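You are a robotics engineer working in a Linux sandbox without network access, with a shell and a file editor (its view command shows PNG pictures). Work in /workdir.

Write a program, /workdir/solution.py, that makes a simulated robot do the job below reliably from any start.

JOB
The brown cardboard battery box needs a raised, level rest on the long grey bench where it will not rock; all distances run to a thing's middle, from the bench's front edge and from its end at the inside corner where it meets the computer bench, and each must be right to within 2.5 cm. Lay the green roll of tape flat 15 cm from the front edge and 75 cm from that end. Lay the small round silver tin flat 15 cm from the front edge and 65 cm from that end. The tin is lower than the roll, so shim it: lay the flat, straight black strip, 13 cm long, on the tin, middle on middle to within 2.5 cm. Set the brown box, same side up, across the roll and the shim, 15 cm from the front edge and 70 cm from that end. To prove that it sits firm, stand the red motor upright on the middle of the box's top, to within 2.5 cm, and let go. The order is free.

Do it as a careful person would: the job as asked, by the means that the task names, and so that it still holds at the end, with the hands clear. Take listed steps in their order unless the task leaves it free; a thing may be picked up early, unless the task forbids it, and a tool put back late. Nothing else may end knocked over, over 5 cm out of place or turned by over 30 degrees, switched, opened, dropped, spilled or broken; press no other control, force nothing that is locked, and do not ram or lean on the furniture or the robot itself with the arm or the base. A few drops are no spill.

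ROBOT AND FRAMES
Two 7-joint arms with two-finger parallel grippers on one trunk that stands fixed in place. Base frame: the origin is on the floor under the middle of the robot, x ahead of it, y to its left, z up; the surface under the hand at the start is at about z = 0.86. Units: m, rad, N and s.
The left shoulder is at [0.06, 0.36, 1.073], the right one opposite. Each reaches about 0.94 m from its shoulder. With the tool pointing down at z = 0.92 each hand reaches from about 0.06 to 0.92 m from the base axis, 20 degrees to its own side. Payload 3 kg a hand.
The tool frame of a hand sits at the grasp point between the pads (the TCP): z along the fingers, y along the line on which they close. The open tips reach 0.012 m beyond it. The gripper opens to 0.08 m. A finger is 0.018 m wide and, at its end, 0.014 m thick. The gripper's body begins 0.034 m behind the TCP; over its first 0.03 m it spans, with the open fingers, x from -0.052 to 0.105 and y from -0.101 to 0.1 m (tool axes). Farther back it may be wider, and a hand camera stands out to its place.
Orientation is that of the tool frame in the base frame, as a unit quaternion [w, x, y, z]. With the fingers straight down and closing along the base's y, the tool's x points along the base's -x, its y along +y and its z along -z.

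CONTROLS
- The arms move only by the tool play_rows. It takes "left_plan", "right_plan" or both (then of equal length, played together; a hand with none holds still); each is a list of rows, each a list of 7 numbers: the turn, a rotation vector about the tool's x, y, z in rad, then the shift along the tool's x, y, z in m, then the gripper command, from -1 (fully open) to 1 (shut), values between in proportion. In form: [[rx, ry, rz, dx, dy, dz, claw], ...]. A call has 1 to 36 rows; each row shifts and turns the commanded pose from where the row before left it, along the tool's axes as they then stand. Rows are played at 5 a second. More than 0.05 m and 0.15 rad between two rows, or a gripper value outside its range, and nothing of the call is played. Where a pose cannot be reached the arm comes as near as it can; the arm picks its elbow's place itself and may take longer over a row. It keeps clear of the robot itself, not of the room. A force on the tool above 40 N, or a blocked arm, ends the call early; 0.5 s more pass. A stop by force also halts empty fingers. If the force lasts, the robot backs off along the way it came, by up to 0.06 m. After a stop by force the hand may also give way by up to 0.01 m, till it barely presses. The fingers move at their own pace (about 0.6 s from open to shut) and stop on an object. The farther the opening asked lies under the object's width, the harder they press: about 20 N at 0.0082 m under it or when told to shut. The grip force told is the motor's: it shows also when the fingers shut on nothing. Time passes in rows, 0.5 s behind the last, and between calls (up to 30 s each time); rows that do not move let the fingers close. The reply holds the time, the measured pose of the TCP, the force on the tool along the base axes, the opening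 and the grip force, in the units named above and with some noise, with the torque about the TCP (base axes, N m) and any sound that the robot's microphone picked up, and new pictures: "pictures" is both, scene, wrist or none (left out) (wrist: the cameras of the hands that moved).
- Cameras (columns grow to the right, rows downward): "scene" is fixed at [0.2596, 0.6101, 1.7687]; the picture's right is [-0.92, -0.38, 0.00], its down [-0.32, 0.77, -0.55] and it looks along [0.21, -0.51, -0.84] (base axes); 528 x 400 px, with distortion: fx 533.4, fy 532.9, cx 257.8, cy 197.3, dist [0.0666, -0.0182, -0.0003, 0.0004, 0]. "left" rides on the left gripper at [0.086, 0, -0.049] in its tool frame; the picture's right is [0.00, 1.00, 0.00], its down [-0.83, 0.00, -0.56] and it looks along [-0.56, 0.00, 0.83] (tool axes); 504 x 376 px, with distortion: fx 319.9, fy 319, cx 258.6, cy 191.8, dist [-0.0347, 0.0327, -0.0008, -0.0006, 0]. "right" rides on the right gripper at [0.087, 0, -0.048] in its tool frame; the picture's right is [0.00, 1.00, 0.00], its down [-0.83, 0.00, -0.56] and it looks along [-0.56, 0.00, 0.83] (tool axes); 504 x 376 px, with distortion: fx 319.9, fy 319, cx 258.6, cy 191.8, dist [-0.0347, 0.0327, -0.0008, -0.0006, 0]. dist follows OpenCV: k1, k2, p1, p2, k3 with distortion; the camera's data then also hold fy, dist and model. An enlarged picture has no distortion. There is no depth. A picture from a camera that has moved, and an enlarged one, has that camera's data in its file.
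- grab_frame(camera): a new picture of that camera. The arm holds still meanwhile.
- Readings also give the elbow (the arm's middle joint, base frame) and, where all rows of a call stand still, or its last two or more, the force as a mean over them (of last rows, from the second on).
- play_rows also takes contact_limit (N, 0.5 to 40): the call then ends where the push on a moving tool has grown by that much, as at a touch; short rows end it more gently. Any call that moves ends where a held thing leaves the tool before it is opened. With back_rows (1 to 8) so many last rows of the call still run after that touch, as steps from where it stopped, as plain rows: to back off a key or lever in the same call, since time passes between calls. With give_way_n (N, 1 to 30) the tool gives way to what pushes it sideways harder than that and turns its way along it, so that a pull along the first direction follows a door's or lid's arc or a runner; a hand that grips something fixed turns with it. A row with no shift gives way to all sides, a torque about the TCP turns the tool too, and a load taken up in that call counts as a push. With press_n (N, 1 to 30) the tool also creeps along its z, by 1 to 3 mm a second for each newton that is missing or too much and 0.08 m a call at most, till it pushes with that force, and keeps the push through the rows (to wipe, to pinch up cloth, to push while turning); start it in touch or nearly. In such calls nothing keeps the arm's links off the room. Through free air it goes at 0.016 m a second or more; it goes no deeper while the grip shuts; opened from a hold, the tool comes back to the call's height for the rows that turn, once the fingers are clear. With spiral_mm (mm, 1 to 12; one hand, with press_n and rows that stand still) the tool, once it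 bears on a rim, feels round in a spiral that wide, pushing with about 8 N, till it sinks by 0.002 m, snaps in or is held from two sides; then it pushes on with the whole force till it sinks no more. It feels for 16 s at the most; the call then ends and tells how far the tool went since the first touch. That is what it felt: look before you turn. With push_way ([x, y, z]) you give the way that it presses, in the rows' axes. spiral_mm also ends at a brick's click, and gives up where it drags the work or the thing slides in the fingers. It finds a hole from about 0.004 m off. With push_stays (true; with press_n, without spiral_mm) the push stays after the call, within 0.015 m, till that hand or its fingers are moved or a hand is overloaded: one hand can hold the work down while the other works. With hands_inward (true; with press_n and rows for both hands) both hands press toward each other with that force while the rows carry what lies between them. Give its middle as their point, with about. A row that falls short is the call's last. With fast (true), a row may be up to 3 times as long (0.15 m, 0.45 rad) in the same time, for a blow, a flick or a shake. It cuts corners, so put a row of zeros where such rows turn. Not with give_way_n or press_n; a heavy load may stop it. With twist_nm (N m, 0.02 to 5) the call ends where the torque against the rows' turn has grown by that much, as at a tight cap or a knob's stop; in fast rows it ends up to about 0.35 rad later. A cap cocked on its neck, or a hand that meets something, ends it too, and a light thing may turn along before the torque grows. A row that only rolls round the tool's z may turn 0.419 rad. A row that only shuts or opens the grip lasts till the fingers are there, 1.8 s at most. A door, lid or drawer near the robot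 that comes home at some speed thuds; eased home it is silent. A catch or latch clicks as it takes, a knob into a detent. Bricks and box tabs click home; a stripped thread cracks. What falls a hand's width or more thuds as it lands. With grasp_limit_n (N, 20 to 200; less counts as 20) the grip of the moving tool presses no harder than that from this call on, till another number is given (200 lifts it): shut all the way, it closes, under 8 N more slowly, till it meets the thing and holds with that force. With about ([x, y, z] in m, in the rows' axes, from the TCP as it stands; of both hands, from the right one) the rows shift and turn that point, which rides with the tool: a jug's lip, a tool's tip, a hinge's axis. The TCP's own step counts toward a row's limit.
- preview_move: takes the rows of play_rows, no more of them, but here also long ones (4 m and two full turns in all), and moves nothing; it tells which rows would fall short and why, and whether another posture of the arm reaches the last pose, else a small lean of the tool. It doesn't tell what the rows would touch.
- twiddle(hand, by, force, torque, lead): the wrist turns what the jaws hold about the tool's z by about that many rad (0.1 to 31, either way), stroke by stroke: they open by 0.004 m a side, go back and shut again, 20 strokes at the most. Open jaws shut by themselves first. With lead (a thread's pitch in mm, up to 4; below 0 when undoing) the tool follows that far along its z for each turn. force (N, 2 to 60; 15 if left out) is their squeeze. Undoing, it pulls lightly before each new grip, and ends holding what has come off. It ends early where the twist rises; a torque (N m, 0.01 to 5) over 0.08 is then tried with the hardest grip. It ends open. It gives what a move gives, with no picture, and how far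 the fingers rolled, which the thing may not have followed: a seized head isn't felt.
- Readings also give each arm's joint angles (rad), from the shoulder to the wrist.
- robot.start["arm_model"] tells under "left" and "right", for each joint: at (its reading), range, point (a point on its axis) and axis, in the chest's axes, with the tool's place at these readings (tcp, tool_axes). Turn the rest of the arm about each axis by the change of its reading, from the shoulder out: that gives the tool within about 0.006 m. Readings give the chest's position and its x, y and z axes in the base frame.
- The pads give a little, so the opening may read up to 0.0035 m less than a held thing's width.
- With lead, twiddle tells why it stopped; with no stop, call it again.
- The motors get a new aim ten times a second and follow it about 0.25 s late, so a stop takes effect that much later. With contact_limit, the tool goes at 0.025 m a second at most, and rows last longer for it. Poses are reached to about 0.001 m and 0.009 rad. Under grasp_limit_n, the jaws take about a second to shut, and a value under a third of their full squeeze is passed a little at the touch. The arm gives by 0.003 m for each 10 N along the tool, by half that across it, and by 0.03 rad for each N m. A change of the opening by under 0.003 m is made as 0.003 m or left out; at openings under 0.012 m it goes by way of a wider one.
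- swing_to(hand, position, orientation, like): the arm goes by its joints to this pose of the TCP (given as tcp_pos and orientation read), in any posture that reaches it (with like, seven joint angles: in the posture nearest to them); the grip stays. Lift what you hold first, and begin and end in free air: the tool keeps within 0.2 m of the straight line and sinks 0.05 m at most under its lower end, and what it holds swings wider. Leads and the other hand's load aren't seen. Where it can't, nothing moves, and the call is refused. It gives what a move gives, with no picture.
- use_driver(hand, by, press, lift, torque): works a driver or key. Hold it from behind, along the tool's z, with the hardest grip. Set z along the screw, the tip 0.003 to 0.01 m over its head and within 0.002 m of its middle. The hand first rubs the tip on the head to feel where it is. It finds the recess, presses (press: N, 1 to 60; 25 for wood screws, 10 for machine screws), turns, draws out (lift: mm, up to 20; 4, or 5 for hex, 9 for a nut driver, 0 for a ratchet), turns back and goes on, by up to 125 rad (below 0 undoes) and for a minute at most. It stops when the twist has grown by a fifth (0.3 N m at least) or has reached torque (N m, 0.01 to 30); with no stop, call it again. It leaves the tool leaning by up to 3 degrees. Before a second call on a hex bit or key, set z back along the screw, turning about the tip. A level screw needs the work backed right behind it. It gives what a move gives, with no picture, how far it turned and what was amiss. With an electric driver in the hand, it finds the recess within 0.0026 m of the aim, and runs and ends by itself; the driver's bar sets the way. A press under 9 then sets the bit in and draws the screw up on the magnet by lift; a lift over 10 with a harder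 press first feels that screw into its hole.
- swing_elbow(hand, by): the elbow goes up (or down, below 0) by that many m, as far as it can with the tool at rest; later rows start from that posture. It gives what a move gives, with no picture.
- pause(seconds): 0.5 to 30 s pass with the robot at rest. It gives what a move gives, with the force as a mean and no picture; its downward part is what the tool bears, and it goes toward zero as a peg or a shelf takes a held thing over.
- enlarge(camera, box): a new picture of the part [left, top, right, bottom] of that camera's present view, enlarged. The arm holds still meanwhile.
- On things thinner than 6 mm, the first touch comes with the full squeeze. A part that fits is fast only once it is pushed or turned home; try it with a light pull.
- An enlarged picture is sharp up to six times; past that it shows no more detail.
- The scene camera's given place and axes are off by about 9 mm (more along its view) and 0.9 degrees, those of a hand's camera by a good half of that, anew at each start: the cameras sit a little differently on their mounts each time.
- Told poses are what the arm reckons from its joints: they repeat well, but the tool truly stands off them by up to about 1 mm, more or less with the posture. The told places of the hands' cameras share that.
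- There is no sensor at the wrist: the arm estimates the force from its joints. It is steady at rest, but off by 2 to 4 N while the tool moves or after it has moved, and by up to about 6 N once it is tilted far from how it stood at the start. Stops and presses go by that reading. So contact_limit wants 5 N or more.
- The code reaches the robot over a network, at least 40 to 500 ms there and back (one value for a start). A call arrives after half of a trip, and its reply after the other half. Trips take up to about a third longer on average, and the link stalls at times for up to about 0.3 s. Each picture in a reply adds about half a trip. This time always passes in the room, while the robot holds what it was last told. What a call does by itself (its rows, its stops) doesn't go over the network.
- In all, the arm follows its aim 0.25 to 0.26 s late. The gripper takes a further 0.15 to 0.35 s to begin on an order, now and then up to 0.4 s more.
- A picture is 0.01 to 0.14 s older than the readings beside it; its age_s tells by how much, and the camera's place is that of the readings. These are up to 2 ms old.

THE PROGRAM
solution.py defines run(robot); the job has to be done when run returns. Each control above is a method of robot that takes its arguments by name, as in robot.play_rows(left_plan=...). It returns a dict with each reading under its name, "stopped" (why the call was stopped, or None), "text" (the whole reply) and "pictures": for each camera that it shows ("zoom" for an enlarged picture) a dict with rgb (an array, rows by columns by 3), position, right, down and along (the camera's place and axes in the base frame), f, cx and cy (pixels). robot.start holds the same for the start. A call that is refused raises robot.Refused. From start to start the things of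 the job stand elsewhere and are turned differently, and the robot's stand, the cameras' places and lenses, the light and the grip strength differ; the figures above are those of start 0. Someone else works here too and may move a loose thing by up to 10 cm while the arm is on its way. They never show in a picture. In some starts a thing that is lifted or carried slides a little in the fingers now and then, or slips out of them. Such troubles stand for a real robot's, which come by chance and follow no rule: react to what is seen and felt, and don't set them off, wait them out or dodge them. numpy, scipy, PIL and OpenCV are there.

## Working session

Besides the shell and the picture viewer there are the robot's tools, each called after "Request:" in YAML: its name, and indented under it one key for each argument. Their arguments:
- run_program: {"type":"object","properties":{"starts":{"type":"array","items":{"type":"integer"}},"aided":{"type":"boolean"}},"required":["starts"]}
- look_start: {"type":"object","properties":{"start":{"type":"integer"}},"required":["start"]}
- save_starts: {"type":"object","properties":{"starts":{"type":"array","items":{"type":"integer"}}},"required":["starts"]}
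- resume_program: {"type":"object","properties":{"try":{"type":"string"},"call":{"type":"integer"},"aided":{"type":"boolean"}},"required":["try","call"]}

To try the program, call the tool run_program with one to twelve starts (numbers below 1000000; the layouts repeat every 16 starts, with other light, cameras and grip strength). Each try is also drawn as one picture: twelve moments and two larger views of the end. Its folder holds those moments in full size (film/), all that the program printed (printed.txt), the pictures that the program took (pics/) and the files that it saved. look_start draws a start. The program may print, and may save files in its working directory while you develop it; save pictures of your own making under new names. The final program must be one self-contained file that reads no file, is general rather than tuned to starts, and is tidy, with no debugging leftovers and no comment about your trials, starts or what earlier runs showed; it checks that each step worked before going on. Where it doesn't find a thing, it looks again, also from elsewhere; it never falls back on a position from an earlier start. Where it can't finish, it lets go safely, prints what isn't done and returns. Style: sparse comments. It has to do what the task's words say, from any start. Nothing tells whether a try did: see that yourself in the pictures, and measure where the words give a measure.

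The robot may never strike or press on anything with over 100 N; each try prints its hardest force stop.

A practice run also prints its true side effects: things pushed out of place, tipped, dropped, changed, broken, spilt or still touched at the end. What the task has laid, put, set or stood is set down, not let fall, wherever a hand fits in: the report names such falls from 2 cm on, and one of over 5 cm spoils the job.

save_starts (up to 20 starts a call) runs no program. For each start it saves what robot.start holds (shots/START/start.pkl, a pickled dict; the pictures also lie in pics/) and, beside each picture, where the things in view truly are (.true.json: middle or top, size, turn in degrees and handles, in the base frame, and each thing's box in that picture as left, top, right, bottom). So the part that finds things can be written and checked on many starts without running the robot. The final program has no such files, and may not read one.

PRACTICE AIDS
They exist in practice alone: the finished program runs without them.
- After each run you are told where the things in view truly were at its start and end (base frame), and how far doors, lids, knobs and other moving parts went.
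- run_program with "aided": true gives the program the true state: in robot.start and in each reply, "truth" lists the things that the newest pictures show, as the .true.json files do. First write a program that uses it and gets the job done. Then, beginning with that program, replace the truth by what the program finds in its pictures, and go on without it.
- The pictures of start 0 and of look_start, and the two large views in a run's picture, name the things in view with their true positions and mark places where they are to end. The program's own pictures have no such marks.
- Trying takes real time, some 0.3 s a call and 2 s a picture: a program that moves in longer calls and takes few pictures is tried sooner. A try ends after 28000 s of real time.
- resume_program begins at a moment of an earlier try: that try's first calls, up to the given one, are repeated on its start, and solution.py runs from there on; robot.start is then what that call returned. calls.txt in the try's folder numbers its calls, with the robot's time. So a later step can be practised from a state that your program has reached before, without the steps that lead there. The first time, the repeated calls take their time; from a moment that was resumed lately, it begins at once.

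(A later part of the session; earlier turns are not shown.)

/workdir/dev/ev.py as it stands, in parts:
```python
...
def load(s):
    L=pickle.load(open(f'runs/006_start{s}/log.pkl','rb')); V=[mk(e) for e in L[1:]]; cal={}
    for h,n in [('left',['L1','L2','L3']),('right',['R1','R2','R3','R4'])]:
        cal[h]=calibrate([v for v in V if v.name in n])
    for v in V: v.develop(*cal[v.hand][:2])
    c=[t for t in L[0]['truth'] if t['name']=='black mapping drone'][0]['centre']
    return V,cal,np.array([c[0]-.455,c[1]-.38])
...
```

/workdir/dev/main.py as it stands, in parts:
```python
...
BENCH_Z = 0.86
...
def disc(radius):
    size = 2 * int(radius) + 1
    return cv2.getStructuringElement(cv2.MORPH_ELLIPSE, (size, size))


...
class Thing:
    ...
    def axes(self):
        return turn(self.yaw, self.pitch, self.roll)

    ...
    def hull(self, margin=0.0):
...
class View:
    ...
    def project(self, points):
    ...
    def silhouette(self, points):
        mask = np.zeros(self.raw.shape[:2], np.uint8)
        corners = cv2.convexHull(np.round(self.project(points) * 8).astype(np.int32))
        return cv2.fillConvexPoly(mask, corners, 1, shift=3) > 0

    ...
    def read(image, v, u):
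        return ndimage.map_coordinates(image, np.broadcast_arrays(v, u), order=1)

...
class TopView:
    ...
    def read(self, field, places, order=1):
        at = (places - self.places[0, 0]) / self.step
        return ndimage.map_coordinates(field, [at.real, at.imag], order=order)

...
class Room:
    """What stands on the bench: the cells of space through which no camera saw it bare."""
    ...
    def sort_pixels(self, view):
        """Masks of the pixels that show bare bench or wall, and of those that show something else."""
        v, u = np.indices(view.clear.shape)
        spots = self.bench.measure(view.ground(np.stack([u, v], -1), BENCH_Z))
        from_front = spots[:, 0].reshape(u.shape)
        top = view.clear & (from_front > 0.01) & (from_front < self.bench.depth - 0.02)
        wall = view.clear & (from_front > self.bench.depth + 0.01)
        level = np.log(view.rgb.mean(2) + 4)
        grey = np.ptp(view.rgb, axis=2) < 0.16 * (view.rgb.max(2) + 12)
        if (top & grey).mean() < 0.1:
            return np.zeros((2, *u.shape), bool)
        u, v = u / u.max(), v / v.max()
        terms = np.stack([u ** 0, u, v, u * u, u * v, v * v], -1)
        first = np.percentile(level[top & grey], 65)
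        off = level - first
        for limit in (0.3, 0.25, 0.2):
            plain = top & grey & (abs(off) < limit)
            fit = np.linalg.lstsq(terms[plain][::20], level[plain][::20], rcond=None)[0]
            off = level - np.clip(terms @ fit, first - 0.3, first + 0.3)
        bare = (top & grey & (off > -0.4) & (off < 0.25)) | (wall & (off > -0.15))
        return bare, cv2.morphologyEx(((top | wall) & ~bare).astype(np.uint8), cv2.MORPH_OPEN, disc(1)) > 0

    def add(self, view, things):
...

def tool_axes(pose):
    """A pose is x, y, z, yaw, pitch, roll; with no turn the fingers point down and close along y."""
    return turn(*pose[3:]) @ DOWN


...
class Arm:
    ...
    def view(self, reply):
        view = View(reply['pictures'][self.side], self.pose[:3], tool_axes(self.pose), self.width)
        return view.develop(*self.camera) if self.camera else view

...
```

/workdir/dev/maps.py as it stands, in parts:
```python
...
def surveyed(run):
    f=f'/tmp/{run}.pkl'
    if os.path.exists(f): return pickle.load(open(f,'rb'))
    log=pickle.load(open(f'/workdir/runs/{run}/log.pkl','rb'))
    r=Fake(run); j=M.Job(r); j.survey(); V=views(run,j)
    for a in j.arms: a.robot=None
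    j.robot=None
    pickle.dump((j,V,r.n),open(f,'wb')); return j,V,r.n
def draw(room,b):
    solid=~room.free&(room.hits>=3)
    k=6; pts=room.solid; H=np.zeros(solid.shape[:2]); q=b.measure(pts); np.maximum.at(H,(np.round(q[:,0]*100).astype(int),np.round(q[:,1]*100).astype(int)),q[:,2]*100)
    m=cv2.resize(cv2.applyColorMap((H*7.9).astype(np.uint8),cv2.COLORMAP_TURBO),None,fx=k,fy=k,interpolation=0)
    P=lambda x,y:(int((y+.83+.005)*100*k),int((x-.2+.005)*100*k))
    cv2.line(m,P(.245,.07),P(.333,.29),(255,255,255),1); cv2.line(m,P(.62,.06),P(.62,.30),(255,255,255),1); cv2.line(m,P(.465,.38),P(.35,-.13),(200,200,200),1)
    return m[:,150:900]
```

```bash
cd /workdir && sed -n 800,1130p dev/main.py; cat dev/tail.py; cat mk.sh; cat dev/replay.py; cat dev/maps.py; cat t4.py; cat calls.py
```

```text
        else:
            raise Setback('the bench and its corner were not found')
        for name in SEARCH_ORDER:
            found = [thing for view in views for thing in self.candidates(view, name)]
            if found and self.is_sure(max(found, key=lambda t: t.score)):
                self.things[name] = max(found, key=lambda t: t.score)
                self.unsure.discard(name)
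        self.room = Room(self.bench)
        for view in views:
            self.room.add(view, self.things.values())

    def tour(self, arm, poses):
        """Pictures from several poses, from which the hand's camera is calibrated as well."""
        views = [arm.look()]
        arm.move(np.r_[poses[0][:3], arm.pose[3:]])
        for pose in poses:
            arm.move(pose)
            views.append(arm.look())
        arm.move(arm.rest)
        arm.camera = calibrate(views)
        return views

    def candidates(self, view, name):
        rests = [self.things[n] for n in RESTS_ON[name] if n in self.things and name in self.things
                 and gap(self.things[n].foot, self.things[name].foot) < 0.15]
        for rest in [None, *rests]:
            z = rest.top if rest else BENCH_Z
            if name == 'tin':
                found = find_tin(view, z)
            elif name == 'strip':
                found = find_strip(view, z)
            elif name == 'box':
                found = find_box(view)
            else:
                found = find_coloured(view, name, z)
            for thing in found:
                from_front, from_end, height = self.bench.measure(thing.foot)
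                borne = rest.under(thing.foot, 0.005) if rest else not any(
                    r.under(thing.foot, -0.005) for r in rests)
                if (borne and 0 < from_front < self.bench.depth and from_end > 0
                        and -0.015 < height < 0.2 and view.shows(thing.points()) > 0.6):
                    yield thing

    @staticmethod
    def is_sure(thing, share=1.0):
        return thing.score > share * SURE[thing.name]

    def exposure(self, view, thing):
        for other in self.things.values():
            if other.top > thing.top + 0.002:
                view = view.without(other.hull())
        return view.shows(thing.points())

    def observe(self, arm, names):
        """Look, and note where these things are now or that they are not where they were."""
        view = arm.look()
        for name in (n for n in SEARCH_ORDER if n in names):
            last = self.things.get(name)
            exposed = last is not None and self.exposure(view, last) > 0.6
            found = []
            for thing in self.candidates(view, name):
                away = gap(thing.foot, last.foot) if last else 0.1
                if away < 0.02:
                    fits = self.is_sure(thing, 0.6 if exposed else 1) and (exposed or name in self.unsure)
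                else:
                    fits = self.is_sure(thing) and (away < 0.17 or name in self.unsure)
                if fits:
                    found.append(thing)
            if found:
                thing = self.things[name] = max(found, key=lambda t: t.score)
                if name == 'box' and last:
                    thing.face(last.yaw)
                self.unsure.discard(name)
            elif exposed:
                self.unsure.add(name)
        if view.at[2] > BENCH_Z + 0.2 and arm.pose[4] > -20:
            self.room.add(view, self.things.values())

    def search(self, name):
        """Look for a thing around where it was last, then all along the bench."""
        spots = [self.bench.place(0.25, from_end) for from_end in (0.75, 1.05, 0.45, 1.3)]
        spots = [self.things[name].foot] * (name in self.things) + spots
        for spot, yaw in itertools.product(spots, (0, 70, -70)):
            arm = self.arms[0 if spot[1] > 0.1 else 1]
            tcp = np.r_[spot[:2], BENCH_Z + 0.33] - 0.05 * turn(yaw)[:, 0]
            self.go(arm, self.permitted(arm, np.r_[tcp, yaw, 10, 0]))
            self.observe(arm, ORDER)
            if name not in self.unsure:
                return True
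        return False

    # -- planning

    def obstacles(self, without=None, above=0.0):
        things = [t.points() for t in self.things.values() if t.name != without]
        points = np.vstack([self.room.solid, *things])
        return points[points[:, 2] > above]

    def permitted(self, arm, pose):
        """The nearest pose that is within reach and keeps off the wall."""
        over = self.bench.measure(body_corners(pose))[:, 0].max() - (self.bench.depth - 0.035)
        return arm.within_reach(np.r_[pose[:3] - max(over, 0) * turn(self.bench.yaw)[:, 0], pose[3:]])

    def awkwardness(self, arm, hold, thing, points):
        pose = hold.pose(thing, arm)
        if not (arm.reaches(pose) and arm.reaches(backed(pose, 0.08))):
            return np.inf
        if body_corners(pose)[:, 2].min() < BENCH_Z + 0.005:
            return np.inf
        room = clearances(points, pose, hand_parts(OPENING[thing.name]))
        crowding = np.linalg.norm(np.maximum(0.025 - room, 0)) / 0.01
        stretch = max(np.linalg.norm(arm.stretch(pose)) - 0.55, 0) * 8
        failed = sum(3 * np.exp(-(((pose - p) / (0.03, 0.03, 0.03, 30, 15, 15)) ** 2).sum())
                     for p in self.mishaps)
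        return crowding + stretch + failed + 0.2 * (pose[3] / 90) ** 2

    def plan(self, thing, goal, arms):
        """The arm and the holds with most room at both ends, or None."""
        name, plans = thing.name, []
        spins = range(0, 360, 15) if name in ROUND else (0, 180)
        around = [near(np.vstack([self.obstacles(name, t.foot[2] + 0.003), self.room.wall]), t.foot, 0.3)
                  for t in (thing, goal)]
        for arm, lean, shift in itertools.product(arms, LEANS[name], SHIFTS.get(name, [0])):
            holds = [Hold(spin, lean, shift) for spin in spins]
            costs = [np.array([self.awkwardness(arm, hold, t, points) for hold in holds])
                     for t, points in zip((thing, goal), around)]
            yaws = [np.array([hold.pose(t, arm)[3] for hold in holds]) for t in (thing, goal)]
            total = costs[0][:, None] + costs[1] + 0.15 * ((yaws[0][:, None] - yaws[1]) / 90) ** 2
            i, j = np.unravel_index(total.argmin(), total.shape)
            extra = LEAN_COST[name] * (lean / 15) ** 2 + 20 * abs(shift)
            plans.append(Plan(arm, holds[i], holds[j], total[i, j] + extra))
        best = min(plans, key=lambda plan: plan.cost)
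        return best if np.isfinite(best.cost) else None

    def route(self, arm, end, load=None):
        """A way to a pose that rises over what is between; a load is kept low."""
        start, parts, margin = arm.pose, hand_parts(arm.width), 0.02 if load else 0.05
        if load:
            x, y, z = ((load.hull() - start[:3]) @ tool_axes(start)).T
            parts = np.vstack([parts, (x.min(), x.max(), abs(y).max(), z.max(), 0)])
        points = near(self.obstacles(load and load.name), (start + end) / 2, gap(start, end) / 2 + 0.3)
        margin = np.minimum.reduce([clearances(points, pose, parts) - 0.003 for pose in (start, end)]
                                   + [np.full(len(points), margin)])
        share = np.linspace(0, 1, int(max(gap(start, end) / 0.015, abs(end - start)[3:].max() / 4)) + 2)
        falloff = abs(share[:, None] - share) * gap(start, end) * 1.5
        routes = []
        for begin, finish in ((0, 1), (0.5, 1), (0, 0.5)):
            turned = np.clip((share - begin) / (finish - begin), 0, 1)
            path = start + (end - start) * np.repeat(np.c_[share, turned], 3, axis=1)
            lowest = min(start[2], end[2]) - path[:, 2] if load else 0 * share
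            lowest[[0, -1]] = 0
            rises = []
            for pose, low in zip(path, lowest):
                beside, ahead = offsets(points, pose, parts)
                rises.append((margin - ahead)[beside < margin].max(initial=low))
            rises = (np.array(rises) - falloff).max(1)
            routes.append((rises.mean() + 0.002 * len(routes), list(map(backed, path, rises))))
        return [self.permitted(arm, pose) for pose in min(routes, key=lambda r: r[0])[1]] + [end]

    def free_spot(self, thing):
        """Somewhere near on the bare bench, clear of the rest, that both hands reach."""
        spots = self.bench.place(*np.mgrid[0.1:self.bench.depth - 0.1:0.02, 0.4:1.2:0.02]).reshape(-1, 3)
        taken = np.vstack([self.obstacles(thing.name), *(self.goal(n).points() for n in ORDER[:4])])
        room = cKDTree(taken[:, :2]).query(spots[:, :2])[0] - SIZE[thing.name][0] / 2
        far = np.max([np.hypot(*(spots - arm.shoulder)[:, :2].T) for arm in self.arms], axis=0)
        cost = (np.hypot(*(spots - thing.foot)[:, :2].T) + 20 * np.maximum(0.04 - room, 0)
                + 3 * np.maximum(far - 0.7, 0))
        return Thing(thing.name, spots[cost.argmin()], thing.yaw)

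    # -- what is to be done

    def goal(self, name):
        if name in PLACES:
            height = SIZE['tape'][2] if name == 'box' else 0.0
            return Thing(name, self.bench.place(*PLACES[name], height), self.bench.yaw + 90 * (name == 'box'))
        base = RESTS_ON[name][0]
        base = self.things[base] if self.is_done(base) else self.goal(base)
        return Thing(name, np.r_[base.foot[:2], base.top], self.bench.yaw)

    def is_done(self, name):
        if name in self.unsure:
            return False
        thing, goal = self.things[name], self.goal(name)
        square = name in ROUND or abs(wrap(thing.yaw - goal.yaw, 0, 180)) < 15
        return (gap(thing.foot, goal.foot) < TOLERANCE and abs(thing.foot[2] - goal.foot[2]) < 0.007
                and square and thing.tilt < 5)

    def undone(self):
        return list(itertools.dropwhile(self.is_done, ORDER))

    def next_move(self, name):
        """The thing to move for this one's sake, and where to."""
        thing, goal = self.things[name], self.goal(name)
        later = [self.things[n] for n in ORDER[ORDER.index(name) + 1:] if n in self.things]
        blockers = [t for t in later if t.top > goal.foot[2] - 0.002 and apart(t, goal) < 0.012]
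        first = blockers[-1] if blockers else thing
        while upper := [t for t in self.things.values() if covers(t, first)]:
            first = upper[0]
        return first, goal if first is thing else self.free_spot(first)

    # -- moving things

    def go(self, arm, pose):
        for other in self.arms:
            if other is not arm:
                self.park(other)
        arm.move(self.route(arm, pose))

    def park(self, arm):
        if np.linalg.norm(arm.pose[:3] - arm.rest[:3]) > 0.02:
            arm.move(self.route(arm, arm.rest))

    def lookout(self, arm, pose):
        """Back from a grasp, high enough to clear everything and see all around the thing."""
        pose = backed(pose, 0.17, 0.055)
        beside, ahead = offsets(near(self.obstacles(), pose, 0.3), pose, hand_parts(0.08))
        rise = (0.02 - ahead)[beside < 0.01].max(initial=0)
        return self.permitted(arm, backed(pose, min(rise, 0.1)))

    def withdraw(self, arm):
        """Back out along the fingers, then open wide."""
        top = self.permitted(arm, backed(arm.pose, max(BENCH_Z + 0.18 - arm.pose[2], 0.08)))
        arm.follow([backed(arm.pose, 0.05), top], 0.02)
        arm.jaws(0.08)

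    def confirm(self, arm, name, leeway):
        last = self.things[name]
        self.observe(arm, [name])
        if name in self.unsure or gap(self.things[name].foot, last.foot) > leeway:
            raise Setback(f'the {name} is not where it was')
        return self.things[name]

    def grasp(self, plan, name):
        arm, thing = plan.arm, self.things[name]
        hover = thing.top + 0.035 - plan.take.pose(thing, arm)[2]
        pose = plan.take.pose(thing, arm)
        self.go(arm, self.permitted(arm, backed(pose, 0.16)))
        arm.jaws(OPENING[name])
        self.feel_towards(arm, [self.permitted(arm, backed(pose, 0.08)), backed(pose, hover)], 0.02, pose)
        thing = self.confirm(arm, name, 0.015)
        pose = plan.take.pose(thing, arm)
        arm.move(backed(pose, hover - 0.02), 0.01)
        self.feel_towards(arm, [pose], 0.004, pose)
        arm.jaws(0)
        if not WIDTH[name][0] < arm.width < WIDTH[name][1]:
            self.mishaps.append(pose)
            self.unsure.add(name)
            width = arm.width
            arm.jaws(OPENING[name])
            raise Setback(f'the fingers closed to {width:.3f} m on the {name}')

    def feel_towards(self, arm, path, pace, aim):
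        arm.follow(path, pace, contact_limit=TOUCH)
        if np.linalg.norm(arm.pose[:3] - path[-1][:3]) > 0.004:
            self.mishaps.append(aim)
            raise Setback(f'the {arm.side} hand met something on its way down')

    def carry(self, arm, held, pose):
        """Lift a held thing, take it over to a pose and lower it until it touches."""
        name, start, width = held.name, arm.pose, arm.width
        inside = (held.foot - start[:3]) @ tool_axes(start)
        try:
            arm.move(backed(start, LIFT), 0.012)
            lifted = replace(held, foot=held.foot + arm.pose[:3] - start[:3])
            arm.move(self.route(arm, backed(pose, LIFT), lifted), 0.025)
            arm.move(backed(pose, 0.012), 0.012)
            if arm.width < width - 0.006:
                raise Setback(f'the {name} slipped')
            arm.follow(pose - (0, 0, 0.03, 0, 0, 0), 0.002, contact_limit=TOUCH)
        finally:
            foot = arm.pose[:3] + tool_axes(arm.pose) @ inside
            self.things[name] = replace(held, foot=foot, yaw=held.yaw + arm.pose[3] - start[3])
            self.unsure.add(name)

    def transfer(self, thing, goal):
        name = thing.name
        plan = self.plan(thing, goal, self.arms)
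        if plan is None:
            goal = self.free_spot(thing)
            plan = self.plan(thing, goal, self.arms)
        if plan is None:
            raise Setback(f'the {name} is out of reach')
        arm = plan.arm
        self.go(arm, self.lookout(arm, plan.take.pose(thing, arm)))
        thing = self.confirm(arm, name, 0.03)
        plan = self.plan(thing, goal, [arm]) or plan
        try:
            self.grasp(plan, name)
            self.carry(arm, self.things[name], plan.leave.pose(goal, arm))
        finally:
            if arm.claw > 0.9:
                self.let_go(arm, name)
            self.withdraw(arm)
        felt = self.things[name].foot[2]
        self.things[name] = replace(goal, foot=np.r_[goal.foot[:2], felt])
        if felt < goal.foot[2] - 0.008:
            self.unsure.update(ORDER[:ORDER.index(name)])
        self.go(arm, self.lookout(arm, plan.leave.pose(goal, arm)))
        self.observe(arm, ORDER[:ORDER.index(name) + 1])

    def let_go(self, arm, name):
        arm.jaws(min(arm.width + 0.012, 0.08))

    def work(self):
        for _ in range(ATTEMPTS):
            todo = self.undone()
            if not todo:
                return
            try:
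                if todo[0] in self.unsure:
                    if not self.search(todo[0]):
                        print(f'The {todo[0]} cannot be found.')
                        return
                else:
                    self.transfer(*self.next_move(todo[0]))
            except Setback as setback:
                print(f'Trying again: {setback}.')


def run(robot):
    job = Job(robot)
    try:
        job.survey()
        job.work()
        for arm in job.arms:
            job.park(arm)
    except (Setback, robot.Refused) as reason:
        print(f'Giving up: {reason}.')
    todo = job.undone()
    print('Not done: ' + ', '.join(todo) + '.' if todo else 'The job is done.')


import pickle as _pickle, time as _time, traceback as _tb, builtins as _b
_run = run


class _Log:
    def __init__(s, robot):
        s.r, s.start, s.Refused, s.log, s.n = robot, robot.start, robot.Refused, [('start', {}, robot.start)], 0
        s.t = 0

    def __getattr__(s, name):
        def call(**kw):
            r = getattr(s.r, name)(**kw)
            s.n += 1
            s.log.append((name, kw, r))
            s.t = r.get('time_s', s.t)
            if r.get('stopped') and not ('contact_limit' in kw and 'as much as was asked' in r['stopped']):
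                h = 'left' if 'left_plan' in kw else 'right'
                print('STOP', s.n, h, r['stopped'][:45], r[h + '_tcp_pos'], r[h + '_force'], r[h + '_grip_width'])
            return r
        return call


def run(robot):
    g = _Log(robot)
    old = Job.plan
    said = set()

    def plan(self, thing, goal, arms):
        p = old(self, thing, goal, arms)
        if p and len(arms) == 1:
            a, b = p.take.pose(thing, p.arm), p.leave.pose(goal, p.arm)
            notes.append('#%d %s %s y%.0f>%.0f l%d s%d c%.1f' % (g.n, thing.name, p.arm.side[0], a[3], b[3], p.take.lean, p.take.shift * 1000, p.cost))
        return p
    notes = []
    old_route = Job.route

    def route(self, arm, end, load=None):
        p = old_route(self, arm, end, load)
        if load:
            notes.append('h%.0f' % ((np.array(p)[:, 2].max() - arm.pose[2] + load.foot[2] - .86) * 100))
        return p
    Job.route = route
    Job.plan = plan
    try:
        _run(g)
    except Exception:
        _tb.print_exc()
    finally:
        Job.plan, Job.route = old, old_route
        print(' '.join(notes), 't=%.0f' % g.t)
        _pickle.dump(g.log, open('log.pkl', 'wb'))
#!/bin/sh
cd /workdir && cat dev/main.py dev/tail.py > solution.py && python -m py_compile solution.py && python -m pyflakes dev/main.py 2>/dev/null; wc -l dev/main.py
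"""Replays a logged try offline: the program gets the logged replies while its calls match in kind."""
import sys,pickle,time; sys.path.insert(0,'/workdir/dev')
import numpy as np, cv2
import main as M
from sheet import sheet
NAMES={'tape':'insulating tape','tin':'solder paste tin','strip':'frame arm','box':'battery box','motor':'brushless motor'}
class End(BaseException): pass
class Fake:
    class Refused(Exception): pass
    def __init__(s,run,upto=10**9):
        s.log=pickle.load(open(f'/workdir/runs/{run}/log.pkl','rb')); s.start=s.log[0][2]; s.n=0; s.upto=upto
    def __getattr__(s,name):
        def call(**kw):
            s.n+=1
            if s.n>=len(s.log) or s.n>s.upto or s.log[s.n][0]!=name: raise End(s.n)
            return s.log[s.n][2]
        return call
def replay(run,upto=10**9):
    r=Fake(run,upto); j=M.Job(r)
    try: j.survey(); j.work()
    except End as e: pass
    return j,r
def views(run,job=None):
    """All views of a log, with call number and truth."""
    log=pickle.load(open(f'/workdir/runs/{run}/log.pkl','rb')); out=[]; st=log[0][2]
    for n,(name,kw,r) in enumerate(log):
        if 'left_tcp_pos' in r: st=r
        if name=='grab_frame':
            h=kw['camera']; v=M.View(r['pictures'][h],np.array(st[h+'_tcp_pos']),M.Rotation.from_quat(np.roll(st[h+'_orientation'],-1)).as_matrix(),st[h+'_grip_width'])
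            v.n,v.hand=n,h; v.truth={k:t for k,nm in NAMES.items() for t in r.get('truth',[]) if t['name']==nm}
            if job: v.develop(*job.arms[h=='right'].camera)
            out.append(v)
    return out
def heightmap(room,k=5):
    solid=~room.free&(room.hits>=3); H=(solid*(np.arange(solid.shape[2])+1)).max(2)
    return cv2.resize(cv2.applyColorMap((H*7.9).astype(np.uint8),cv2.COLORMAP_TURBO),None,fx=k,fy=k,interpolation=0)
import sys,os; sys.path.insert(0,'/workdir/dev')
from replay import *
def surveyed(run):
    f=f'/tmp/{run}.pkl'
    if os.path.exists(f): return pickle.load(open(f,'rb'))
    log=pickle.load(open(f'/workdir/runs/{run}/log.pkl','rb'))
    r=Fake(run); j=M.Job(r); j.survey(); V=views(run,j)
    for a in j.arms: a.robot=None
    j.robot=None
    pickle.dump((j,V,r.n),open(f,'wb')); return j,V,r.n
def draw(room,b):
    solid=~room.free&(room.hits>=3)
    k=6; pts=room.solid; H=np.zeros(solid.shape[:2]); q=b.measure(pts); np.maximum.at(H,(np.round(q[:,0]*100).astype(int),np.round(q[:,1]*100).astype(int)),q[:,2]*100)
    m=cv2.resize(cv2.applyColorMap((H*7.9).astype(np.uint8),cv2.COLORMAP_TURBO),None,fx=k,fy=k,interpolation=0)
    P=lambda x,y:(int((y+.83+.005)*100*k),int((x-.2+.005)*100*k))
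    cv2.line(m,P(.245,.07),P(.333,.29),(255,255,255),1); cv2.line(m,P(.62,.06),P(.62,.30),(255,255,255),1); cv2.line(m,P(.465,.38),P(.35,-.13),(200,200,200),1)
    return m[:,150:900]
import sys; sys.path.insert(0,'dev')
from maps import *
maps=[];ims=[]
for run in ['008_start4','008_start5','008_start12','008_start14']:
    j,V,n=surveyed(run); room=M.Room(j.bench)
    for v in V:
        if v.n<=n:
            room.add(v,j.things.values())
            if run in('008_start4','008_start14') and v.n in (4,8,12,21,23,25):
                bare,other=room.sort_pixels(v); im=(255*(v.raw/255)**.7).astype(np.uint8); im[other]=im[other]//2+np.array([120,0,0],np.uint8); im[bare]=im[bare]//2+np.array([0,70,0],np.uint8); ims.append(im[...,::-1].copy())
    maps.append(draw(room,j.bench)[:288])
print([v.n for v in V])
sheet(ims,'v.png',4,(375,280))
a=cv2.imread('v.png'); cv2.imwrite('v.png',np.vstack([a,np.hstack(maps[:2]),np.hstack(maps[2:])]))
import sys; sys.path.insert(0,'dev')
from replay import *
run,a,b=sys.argv[1],int(sys.argv[2]),int(sys.argv[3])
log=pickle.load(open(f'runs/{run}/log.pkl','rb'))
ims=[];lab=[]
for n in range(a,min(b+1,len(log))):
    name,kw,r=log[n]
    if name=='grab_frame':
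        T={k:(t['centre'],round(t['yaw']),round(t['tilt'])) for k,nm in NAMES.items() for t in r.get('truth',[]) if t['name']==nm and (len(sys.argv)<5 or k in sys.argv[4:])}
        print(n,'LOOK',T); ims.append((255*(r['pictures'][kw['camera']]['rgb'][...,::-1]/255)**.75).astype(np.uint8)); lab.append(n)
    else:
        h='left' if 'left_plan' in kw or kw.get('hand')=='left' else 'right'
        R=M.Rotation.from_quat(np.roll(r[h+'_orientation'],-1)).as_matrix()
        print(n,h[0],len(kw.get(h+'_plan',[])),'G' if 'contact_limit' in kw else '',r[h+'_tcp_pos'],M.Rotation.from_matrix(R@M.DOWN).as_euler('ZYX',degrees=True).round().astype(int),'w',r[h+'_grip_width'],r[h+'_gripper_force'],'F',r[h+'_force'],(r['stopped'] or '')[8:70])
if ims: sheet(ims[:12],'v.png',min(3,len(ims)),labels=lab)
```

View /workdir/start0/pics/000_scene.png

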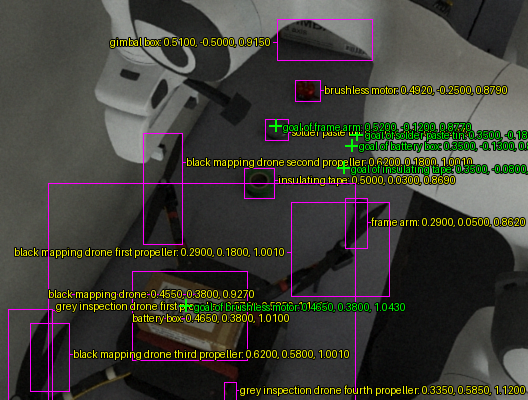

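```bash
cd /workdir && ls runs | tail -20; ls /tmp/*.pkl; time python t4.py; nproc
```

```text
002_start1
003_start0
004_start0
005_start0
006_start0
006_start1
006_start12
006_start13
006_start14
006_start4
006_start5
006_start7
007_start0
007_start12
008_start12
008_start14
008_start4
008_start5
/tmp/008_start12.pkl
/tmp/008_start14.pkl
/tmp/008_start4.pkl
/tmp/008_start5.pkl
/tmp/D.pkl
[1, 4, 6, 8, 10, 12, 14, 17, 19, 21, 23, 25, 28, 30, 33, 36, 48, 51, 54, 57, 60, 72, 74, 82, 86, 98, 100, 103, 114, 117, 120, 132]
2
real	0m6.509s
user	0m11.103s
sys	0m0.467s
```

View /workdir/v.png

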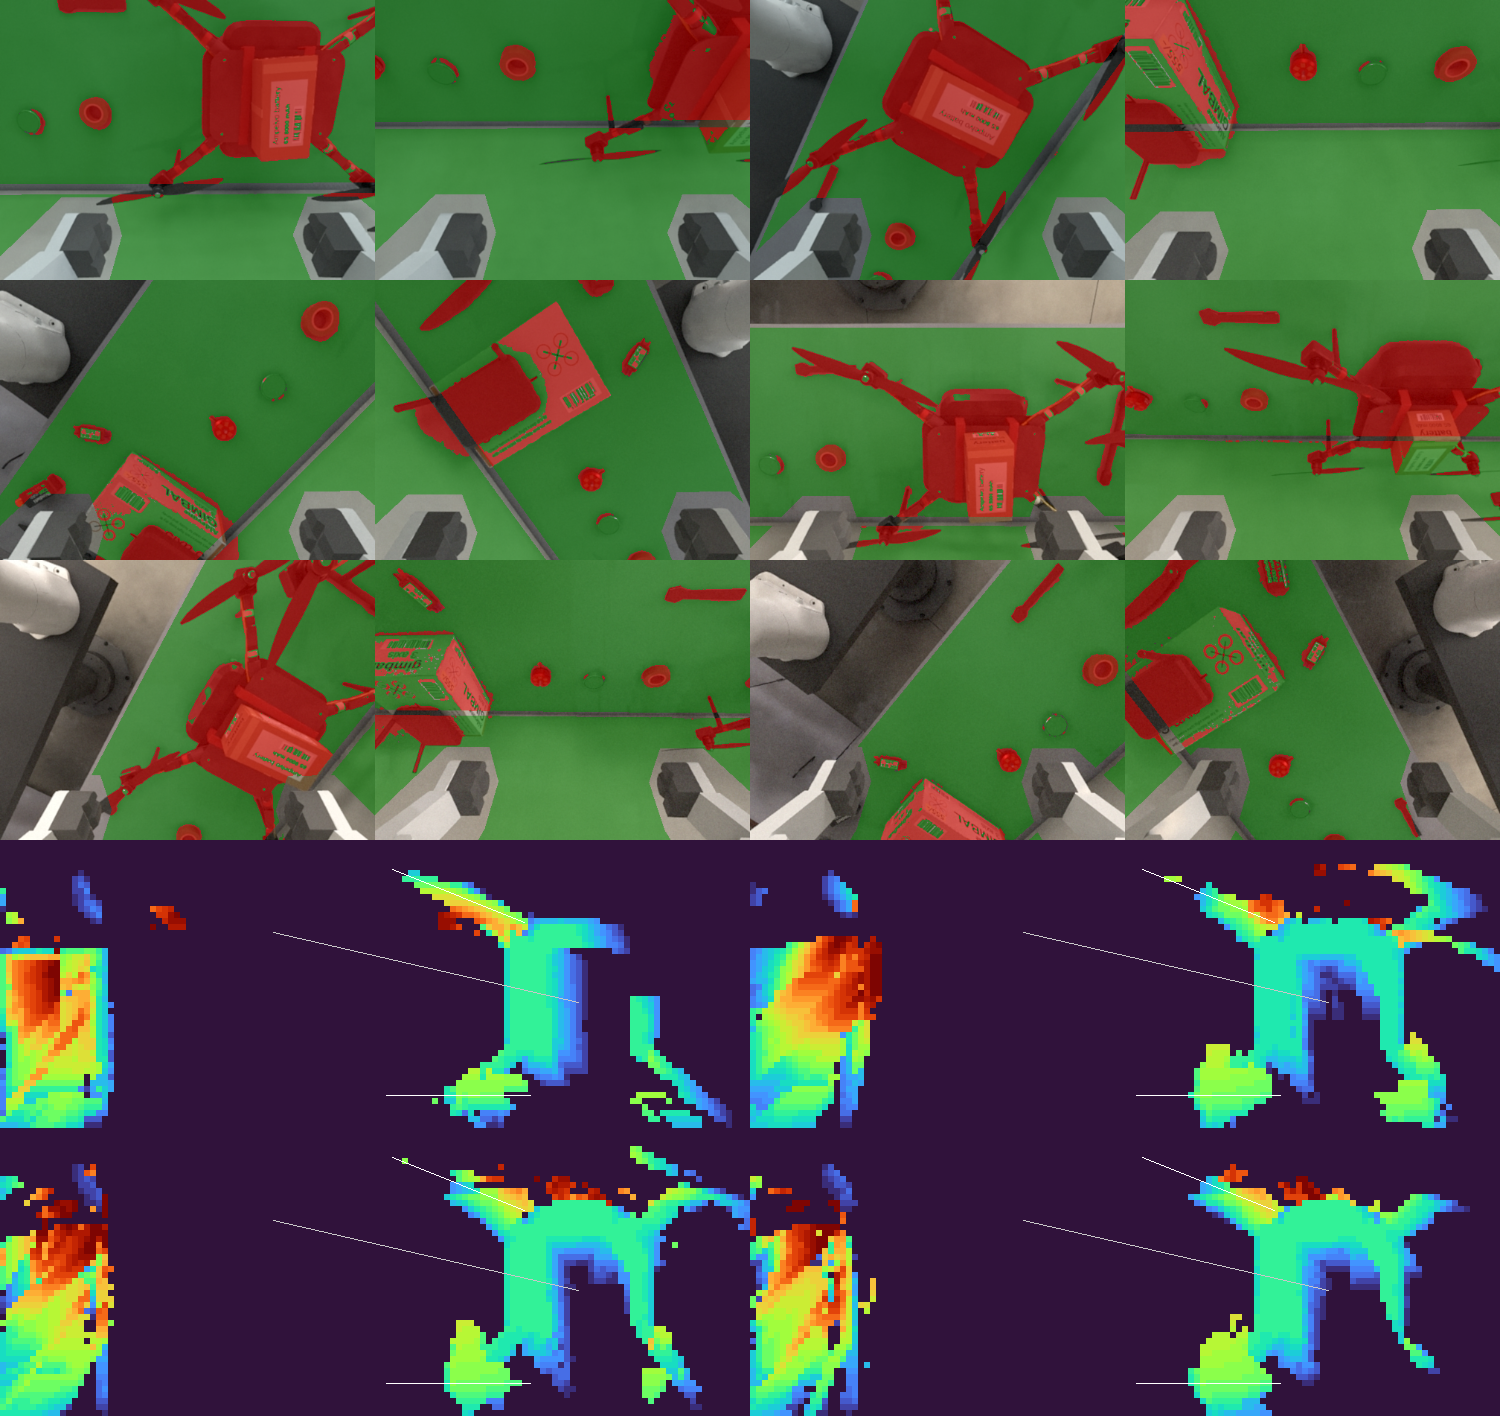

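```bash
cd /workdir && cat > t5.py <<'EOF'
import sys; sys.path.insert(0,'dev')
from maps import *
for run in ['008_start4','008_start5','008_start12','008_start14']:
    j,V,n=surveyed(run); b=j.bench
    log=pickle.load(open(f'runs/{run}/log.pkl','rb'))
    T={}
    for _,_,r in log[:40]:
        for t in r.get('truth',[]): T.setdefault(t['name'],t)
    print(run,b.corner.round(3))
    for k,t in T.items():
        if 'mapping drone' in k and ('first' in k or 'second' in k): print(k,{a:t[a] for a in t if a in('centre','size','yaw')})
    off=b.corner-np.array([.2,-.83,.86])
    P=np.vstack([np.linspace((.245,.07,1.003),(.333,.29,1.003),12)[:6],np.linspace((.62,.06,1.003),(.62,.30,1.003),12)[:6]])+off
    room=M.Room(b)
    d,idx=M.cKDTree(room.cells.reshape(-1,3)).query(P,k=8)
    for v in V:
        if v.n<=n:
            r1=M.Room(b); r1.add(v,j.things.values()); room.add(v,j.things.values())
            s=''.join('F' if r1.free.ravel()[i].all() else 'H' if (r1.hits.ravel()[i]>0).any() else '.' for i in idx)
            print('%3d'%v.n,s[:6],s[6:])
    print(np.round(M.cKDTree(room.solid).query(P)[0]*100,1))
EOF
python t5.py
```

```text
008_start4 [ 0.201 -0.78   0.86 ]
black mapping drone second propeller {'centre': [0.62, 0.23, 1.001]}
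black mapping drone first propeller {'centre': [0.29, 0.23, 1.001]}
  1 ...... .HHHH.
  4 ...... .HHHHH
  6 HHHHHH FHHHHH
  8 ...... FF...H
 10 .HHHHH .HH...
 12 ..HHHH ...H..
 14 ...... HHH...
 17 ...... ......
 19 ...... ......
 21 ...... FFF...
 23 ...... ......
 25 ...... ......
 28 ...... ......
 30 ...... ......
[3.2 2.2 0.7 0.1 0.9 0.7 8.1 6.  3.8 1.7 1.1 1.4]
008_start5 [ 0.302 -0.928  0.86 ]
black mapping drone first propeller {'centre': [0.39, 0.08, 1.001]}
black mapping drone second propeller {'centre': [0.72, 0.08, 1.001]}
  1 ...... FHHHHH
  4 ..HHFF ......
  6 FFHHHH ......
  8 HHHHHH FFFFFH
 10 .HHFHH .....H
 12 ...... ......
 14 ...... ......
 17 ...... ......
 19 HHHHHH ......
 21 HHHH.. FF.FFH
 23 HHH... ......
 25 ...... ......
 28 ...... ......
 30 ...... ......
[4.6 2.8 1.9 2.5 4.1 2.9 9.7 7.6 5.7 3.6 1.5 0.7]
008_start12 [ 0.345 -0.879  0.86 ]
black mapping drone first propeller {'centre': [0.44, 0.13, 1.001]}
black mapping drone second propeller {'centre': [0.77, 0.13, 1.001]}
  1 .....H ..HHHH
  4 HHHFFF .....H
  6 FHHHHH ......
  8 HHHHHH FFFFFH
 10 HHFHHH ....HH
 12 ...... ......
 14 ...... ..HHHH
 17 ...... ......
 19 HHHHHH ......
 21 HHH... FFFFFH
 23 HH.... ......
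 25 ...... ......
 28 ...... ......
 30 ...... ......
[ 2.3  0.9  2.3  4.4  3.2  1.5 10.1  8.   5.9  4.   2.2  0.4]
008_start14 [ 0.348 -0.829  0.86 ]
black mapping drone second propeller {'centre': [0.77, 0.18, 1.001]}
black mapping drone first propeller {'centre': [0.44, 0.18, 1.001]}
  1 ...... FHHHHH
  4 HHHFFH ...HHH
  6 FHHHHH ......
  8 HHHHHH FFFFFH
 10 HFFHHH ...HH.
 12 .....F ......
 14 ...... .HHH..
 17 ...... ......
 19 HHHHHH ......
 21 ...... .....H
 23 ...... ......
 25 ...... ......
 28 ...... ......
 30 ...... ......
[12.2 10.3  8.3  6.5  4.9  3.4  9.5  7.4  5.5  3.6  1.7  0.1]
```

```bash
cd /workdir && cp dev/main.py dev/main_008.py && python - <<'EOF'
s=open('dev/main.py').read()
a=s.index("        bare = (top & grey & (off > -0.4)"); b=s.index("def tool_axes")
s=s[:a]+'''        thin = cv2.morphologyEx(level, cv2.MORPH_BLACKHAT, disc(3)) > 0.15
        bare = grey & ~thin & ((top & (off > -0.4) & (off < 0.25)) | (wall & (off > -0.15)))
        return bare, cv2.morphologyEx(((top | wall) & ~bare).astype(np.uint8), cv2.MORPH_OPEN, disc(1)) > 0

    def add(self, view, things):
        bare, other = self.sort_pixels(view)
        for thing in things:
            other &= ~view.silhouette(thing.hull(0.015))
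        pixels = view.project(self.cells.reshape(len(self.cells), -1, 3)).astype(np.float32)
        depth = (self.cells - view.at) @ view.axes[:, 2]

        def cells_from(mask):
            reach = cv2.distanceTransform((~mask).astype(np.uint8), cv2.DIST_L2, 3)
            reach = cv2.remap(reach, pixels, None, cv2.INTER_NEAREST, borderValue=np.nan).reshape(depth.shape)
            return np.where(depth > 0.03, reach * depth / view.matrix[0, 0] / self.CELL, np.nan)

        self.free |= cells_from(~bare) > 0.6
        self.hits += cells_from(other) < 0.6
        for thing in things:
            if thing.name == 'box' and thing.foot[2] > BENCH_Z + 0.05:
                offset = self.cells - thing.foot
                self.free |= (np.hypot(offset[..., 0], offset[..., 1]) < 0.15) & (offset[..., 2] > 0)
        solid = ~self.free & (self.hits >= 3)
        self.solid = self.cells[solid & ~ndimage.binary_erosion(solid)]


'''+s[b:]
open('dev/main.py','w').write(s)
EOF
python t5.py | grep -v "drone" | awk '/^ *[0-9]+ /{if($0 ~ /F/)print;next}{print}'; python t4.py
```

```text
008_start4 [ 0.201 -0.78   0.86 ]
[2.7 1.2 0.7 0.1 0.9 0.7 1.6 0.9 0.9 0.5 0.4 0.8]
008_start5 [ 0.302 -0.928  0.86 ]
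  8 HHHHHH FHHHHH
[1.  0.4 0.4 0.8 1.  0.9 2.  0.7 0.7 0.5 0.6 0.7]
008_start12 [ 0.345 -0.879  0.86 ]
  8 HHHHHH FHHHHH
 21 HHH... ....FH
[0.2 0.1 0.8 0.6 0.4 1.2 4.9 2.8 1.1 0.5 1.6 0.4]
008_start14 [ 0.348 -0.829  0.86 ]
  1 ...... FHHHHH
  8 HHHHHH FHH..H
[0.5 0.3 0.1 0.9 0.7 0.5 2.4 1.2 1.  0.5 0.3 0.9]
[1, 4, 6, 8, 10, 12, 14, 17, 19, 21, 23, 25, 28, 30, 33, 36, 48, 51, 54, 57, 60, 72, 74, 82, 86, 98, 100, 103, 114, 117, 120, 132]
```

View /workdir/v.png

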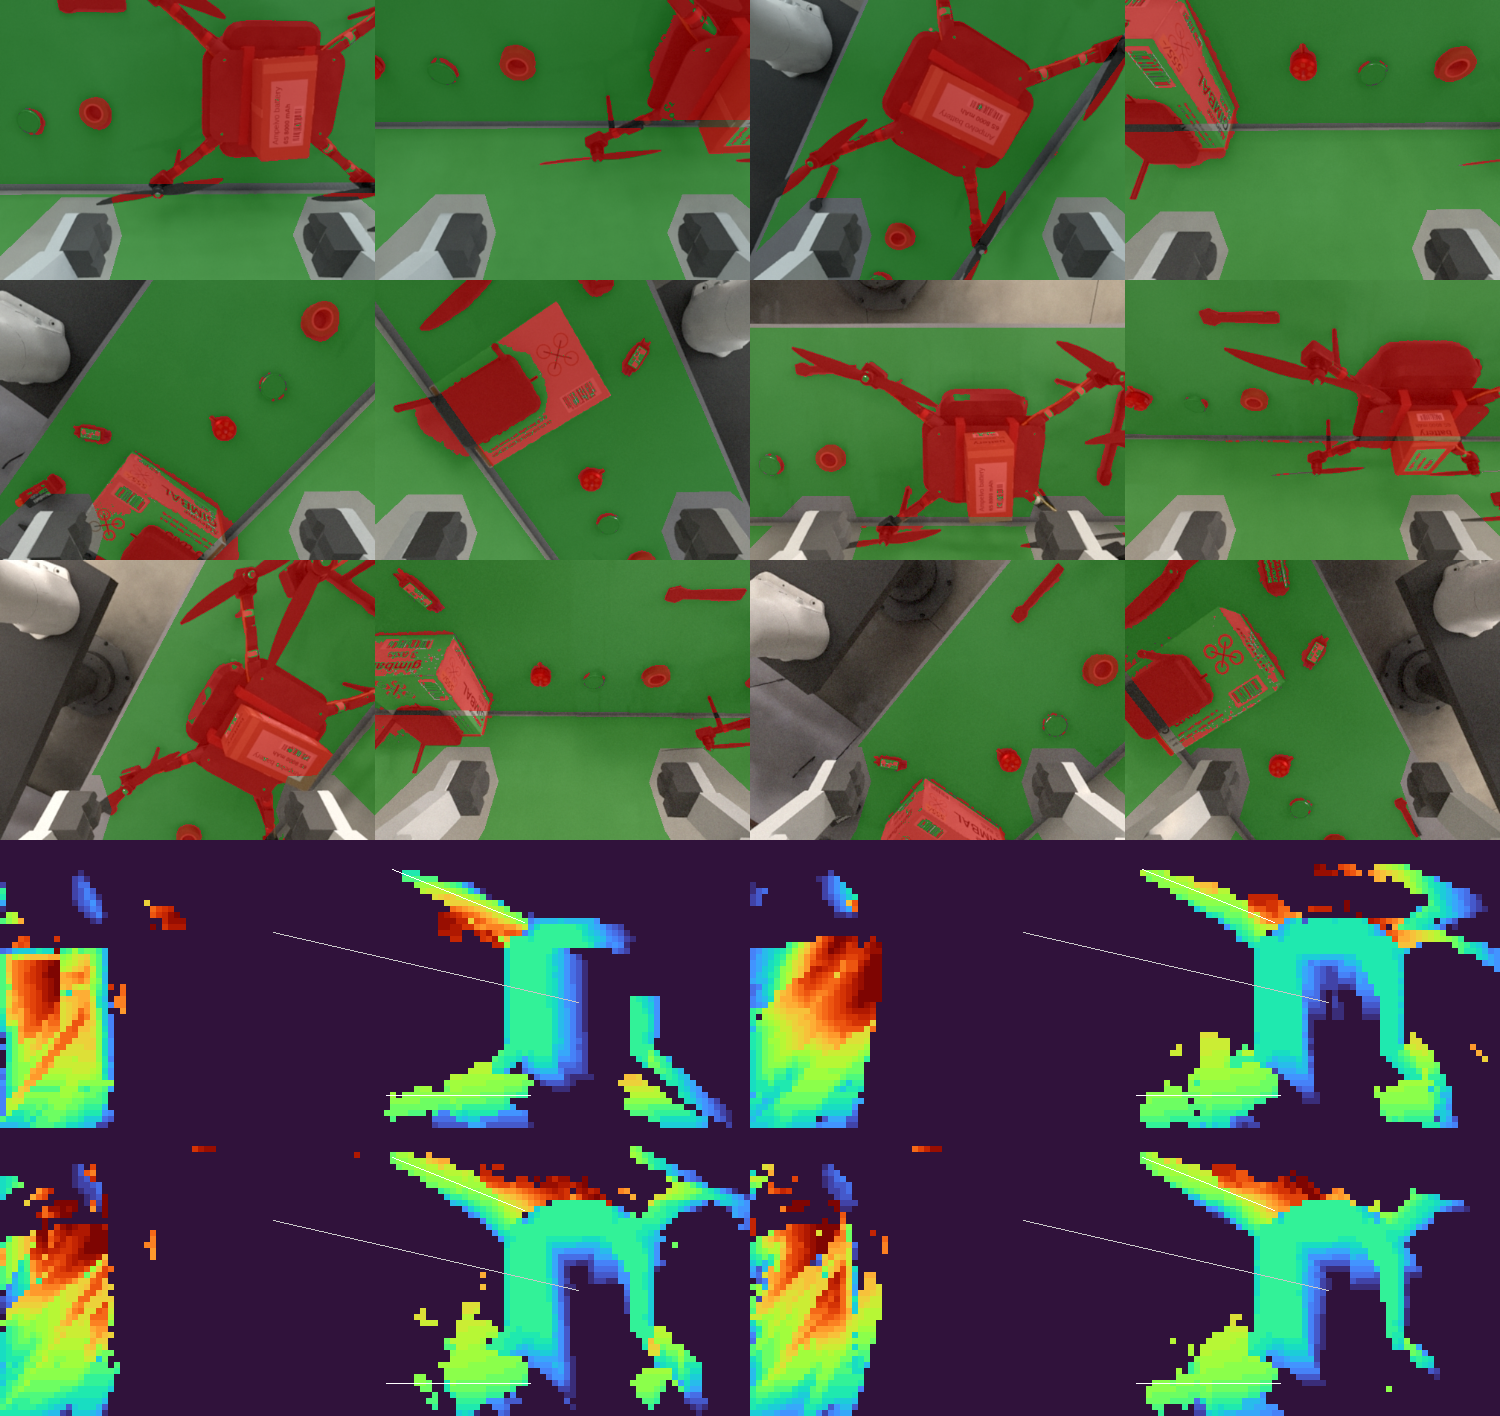

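```bash
cd /workdir && cat > t6.py <<'EOF'
import sys; sys.path.insert(0,'dev')
from maps import *
rows=[]
for run in ['008_start4','008_start5','008_start12','008_start14']:
    j,V,n=surveyed(run); room=M.Room(j.bench)
    for v in V:
        if v.n<=n: room.add(v,j.things.values())
    r=[]
    h=room.cells[...,2]-.86
    for need in (3+(h>.18)*1,3+(h>.18)*2,2+h/.08):
        room.solid=room.cells[~room.free&(room.hits>=need)]
        r.append(cv2.resize(draw(room,j.bench)[:288],None,fx=.66,fy=.66,interpolation=0))
    rows.append(np.hstack(r))
cv2.imwrite('v.png',np.vstack(rows))
EOF
python t6.py
```

```text
(no output)
```

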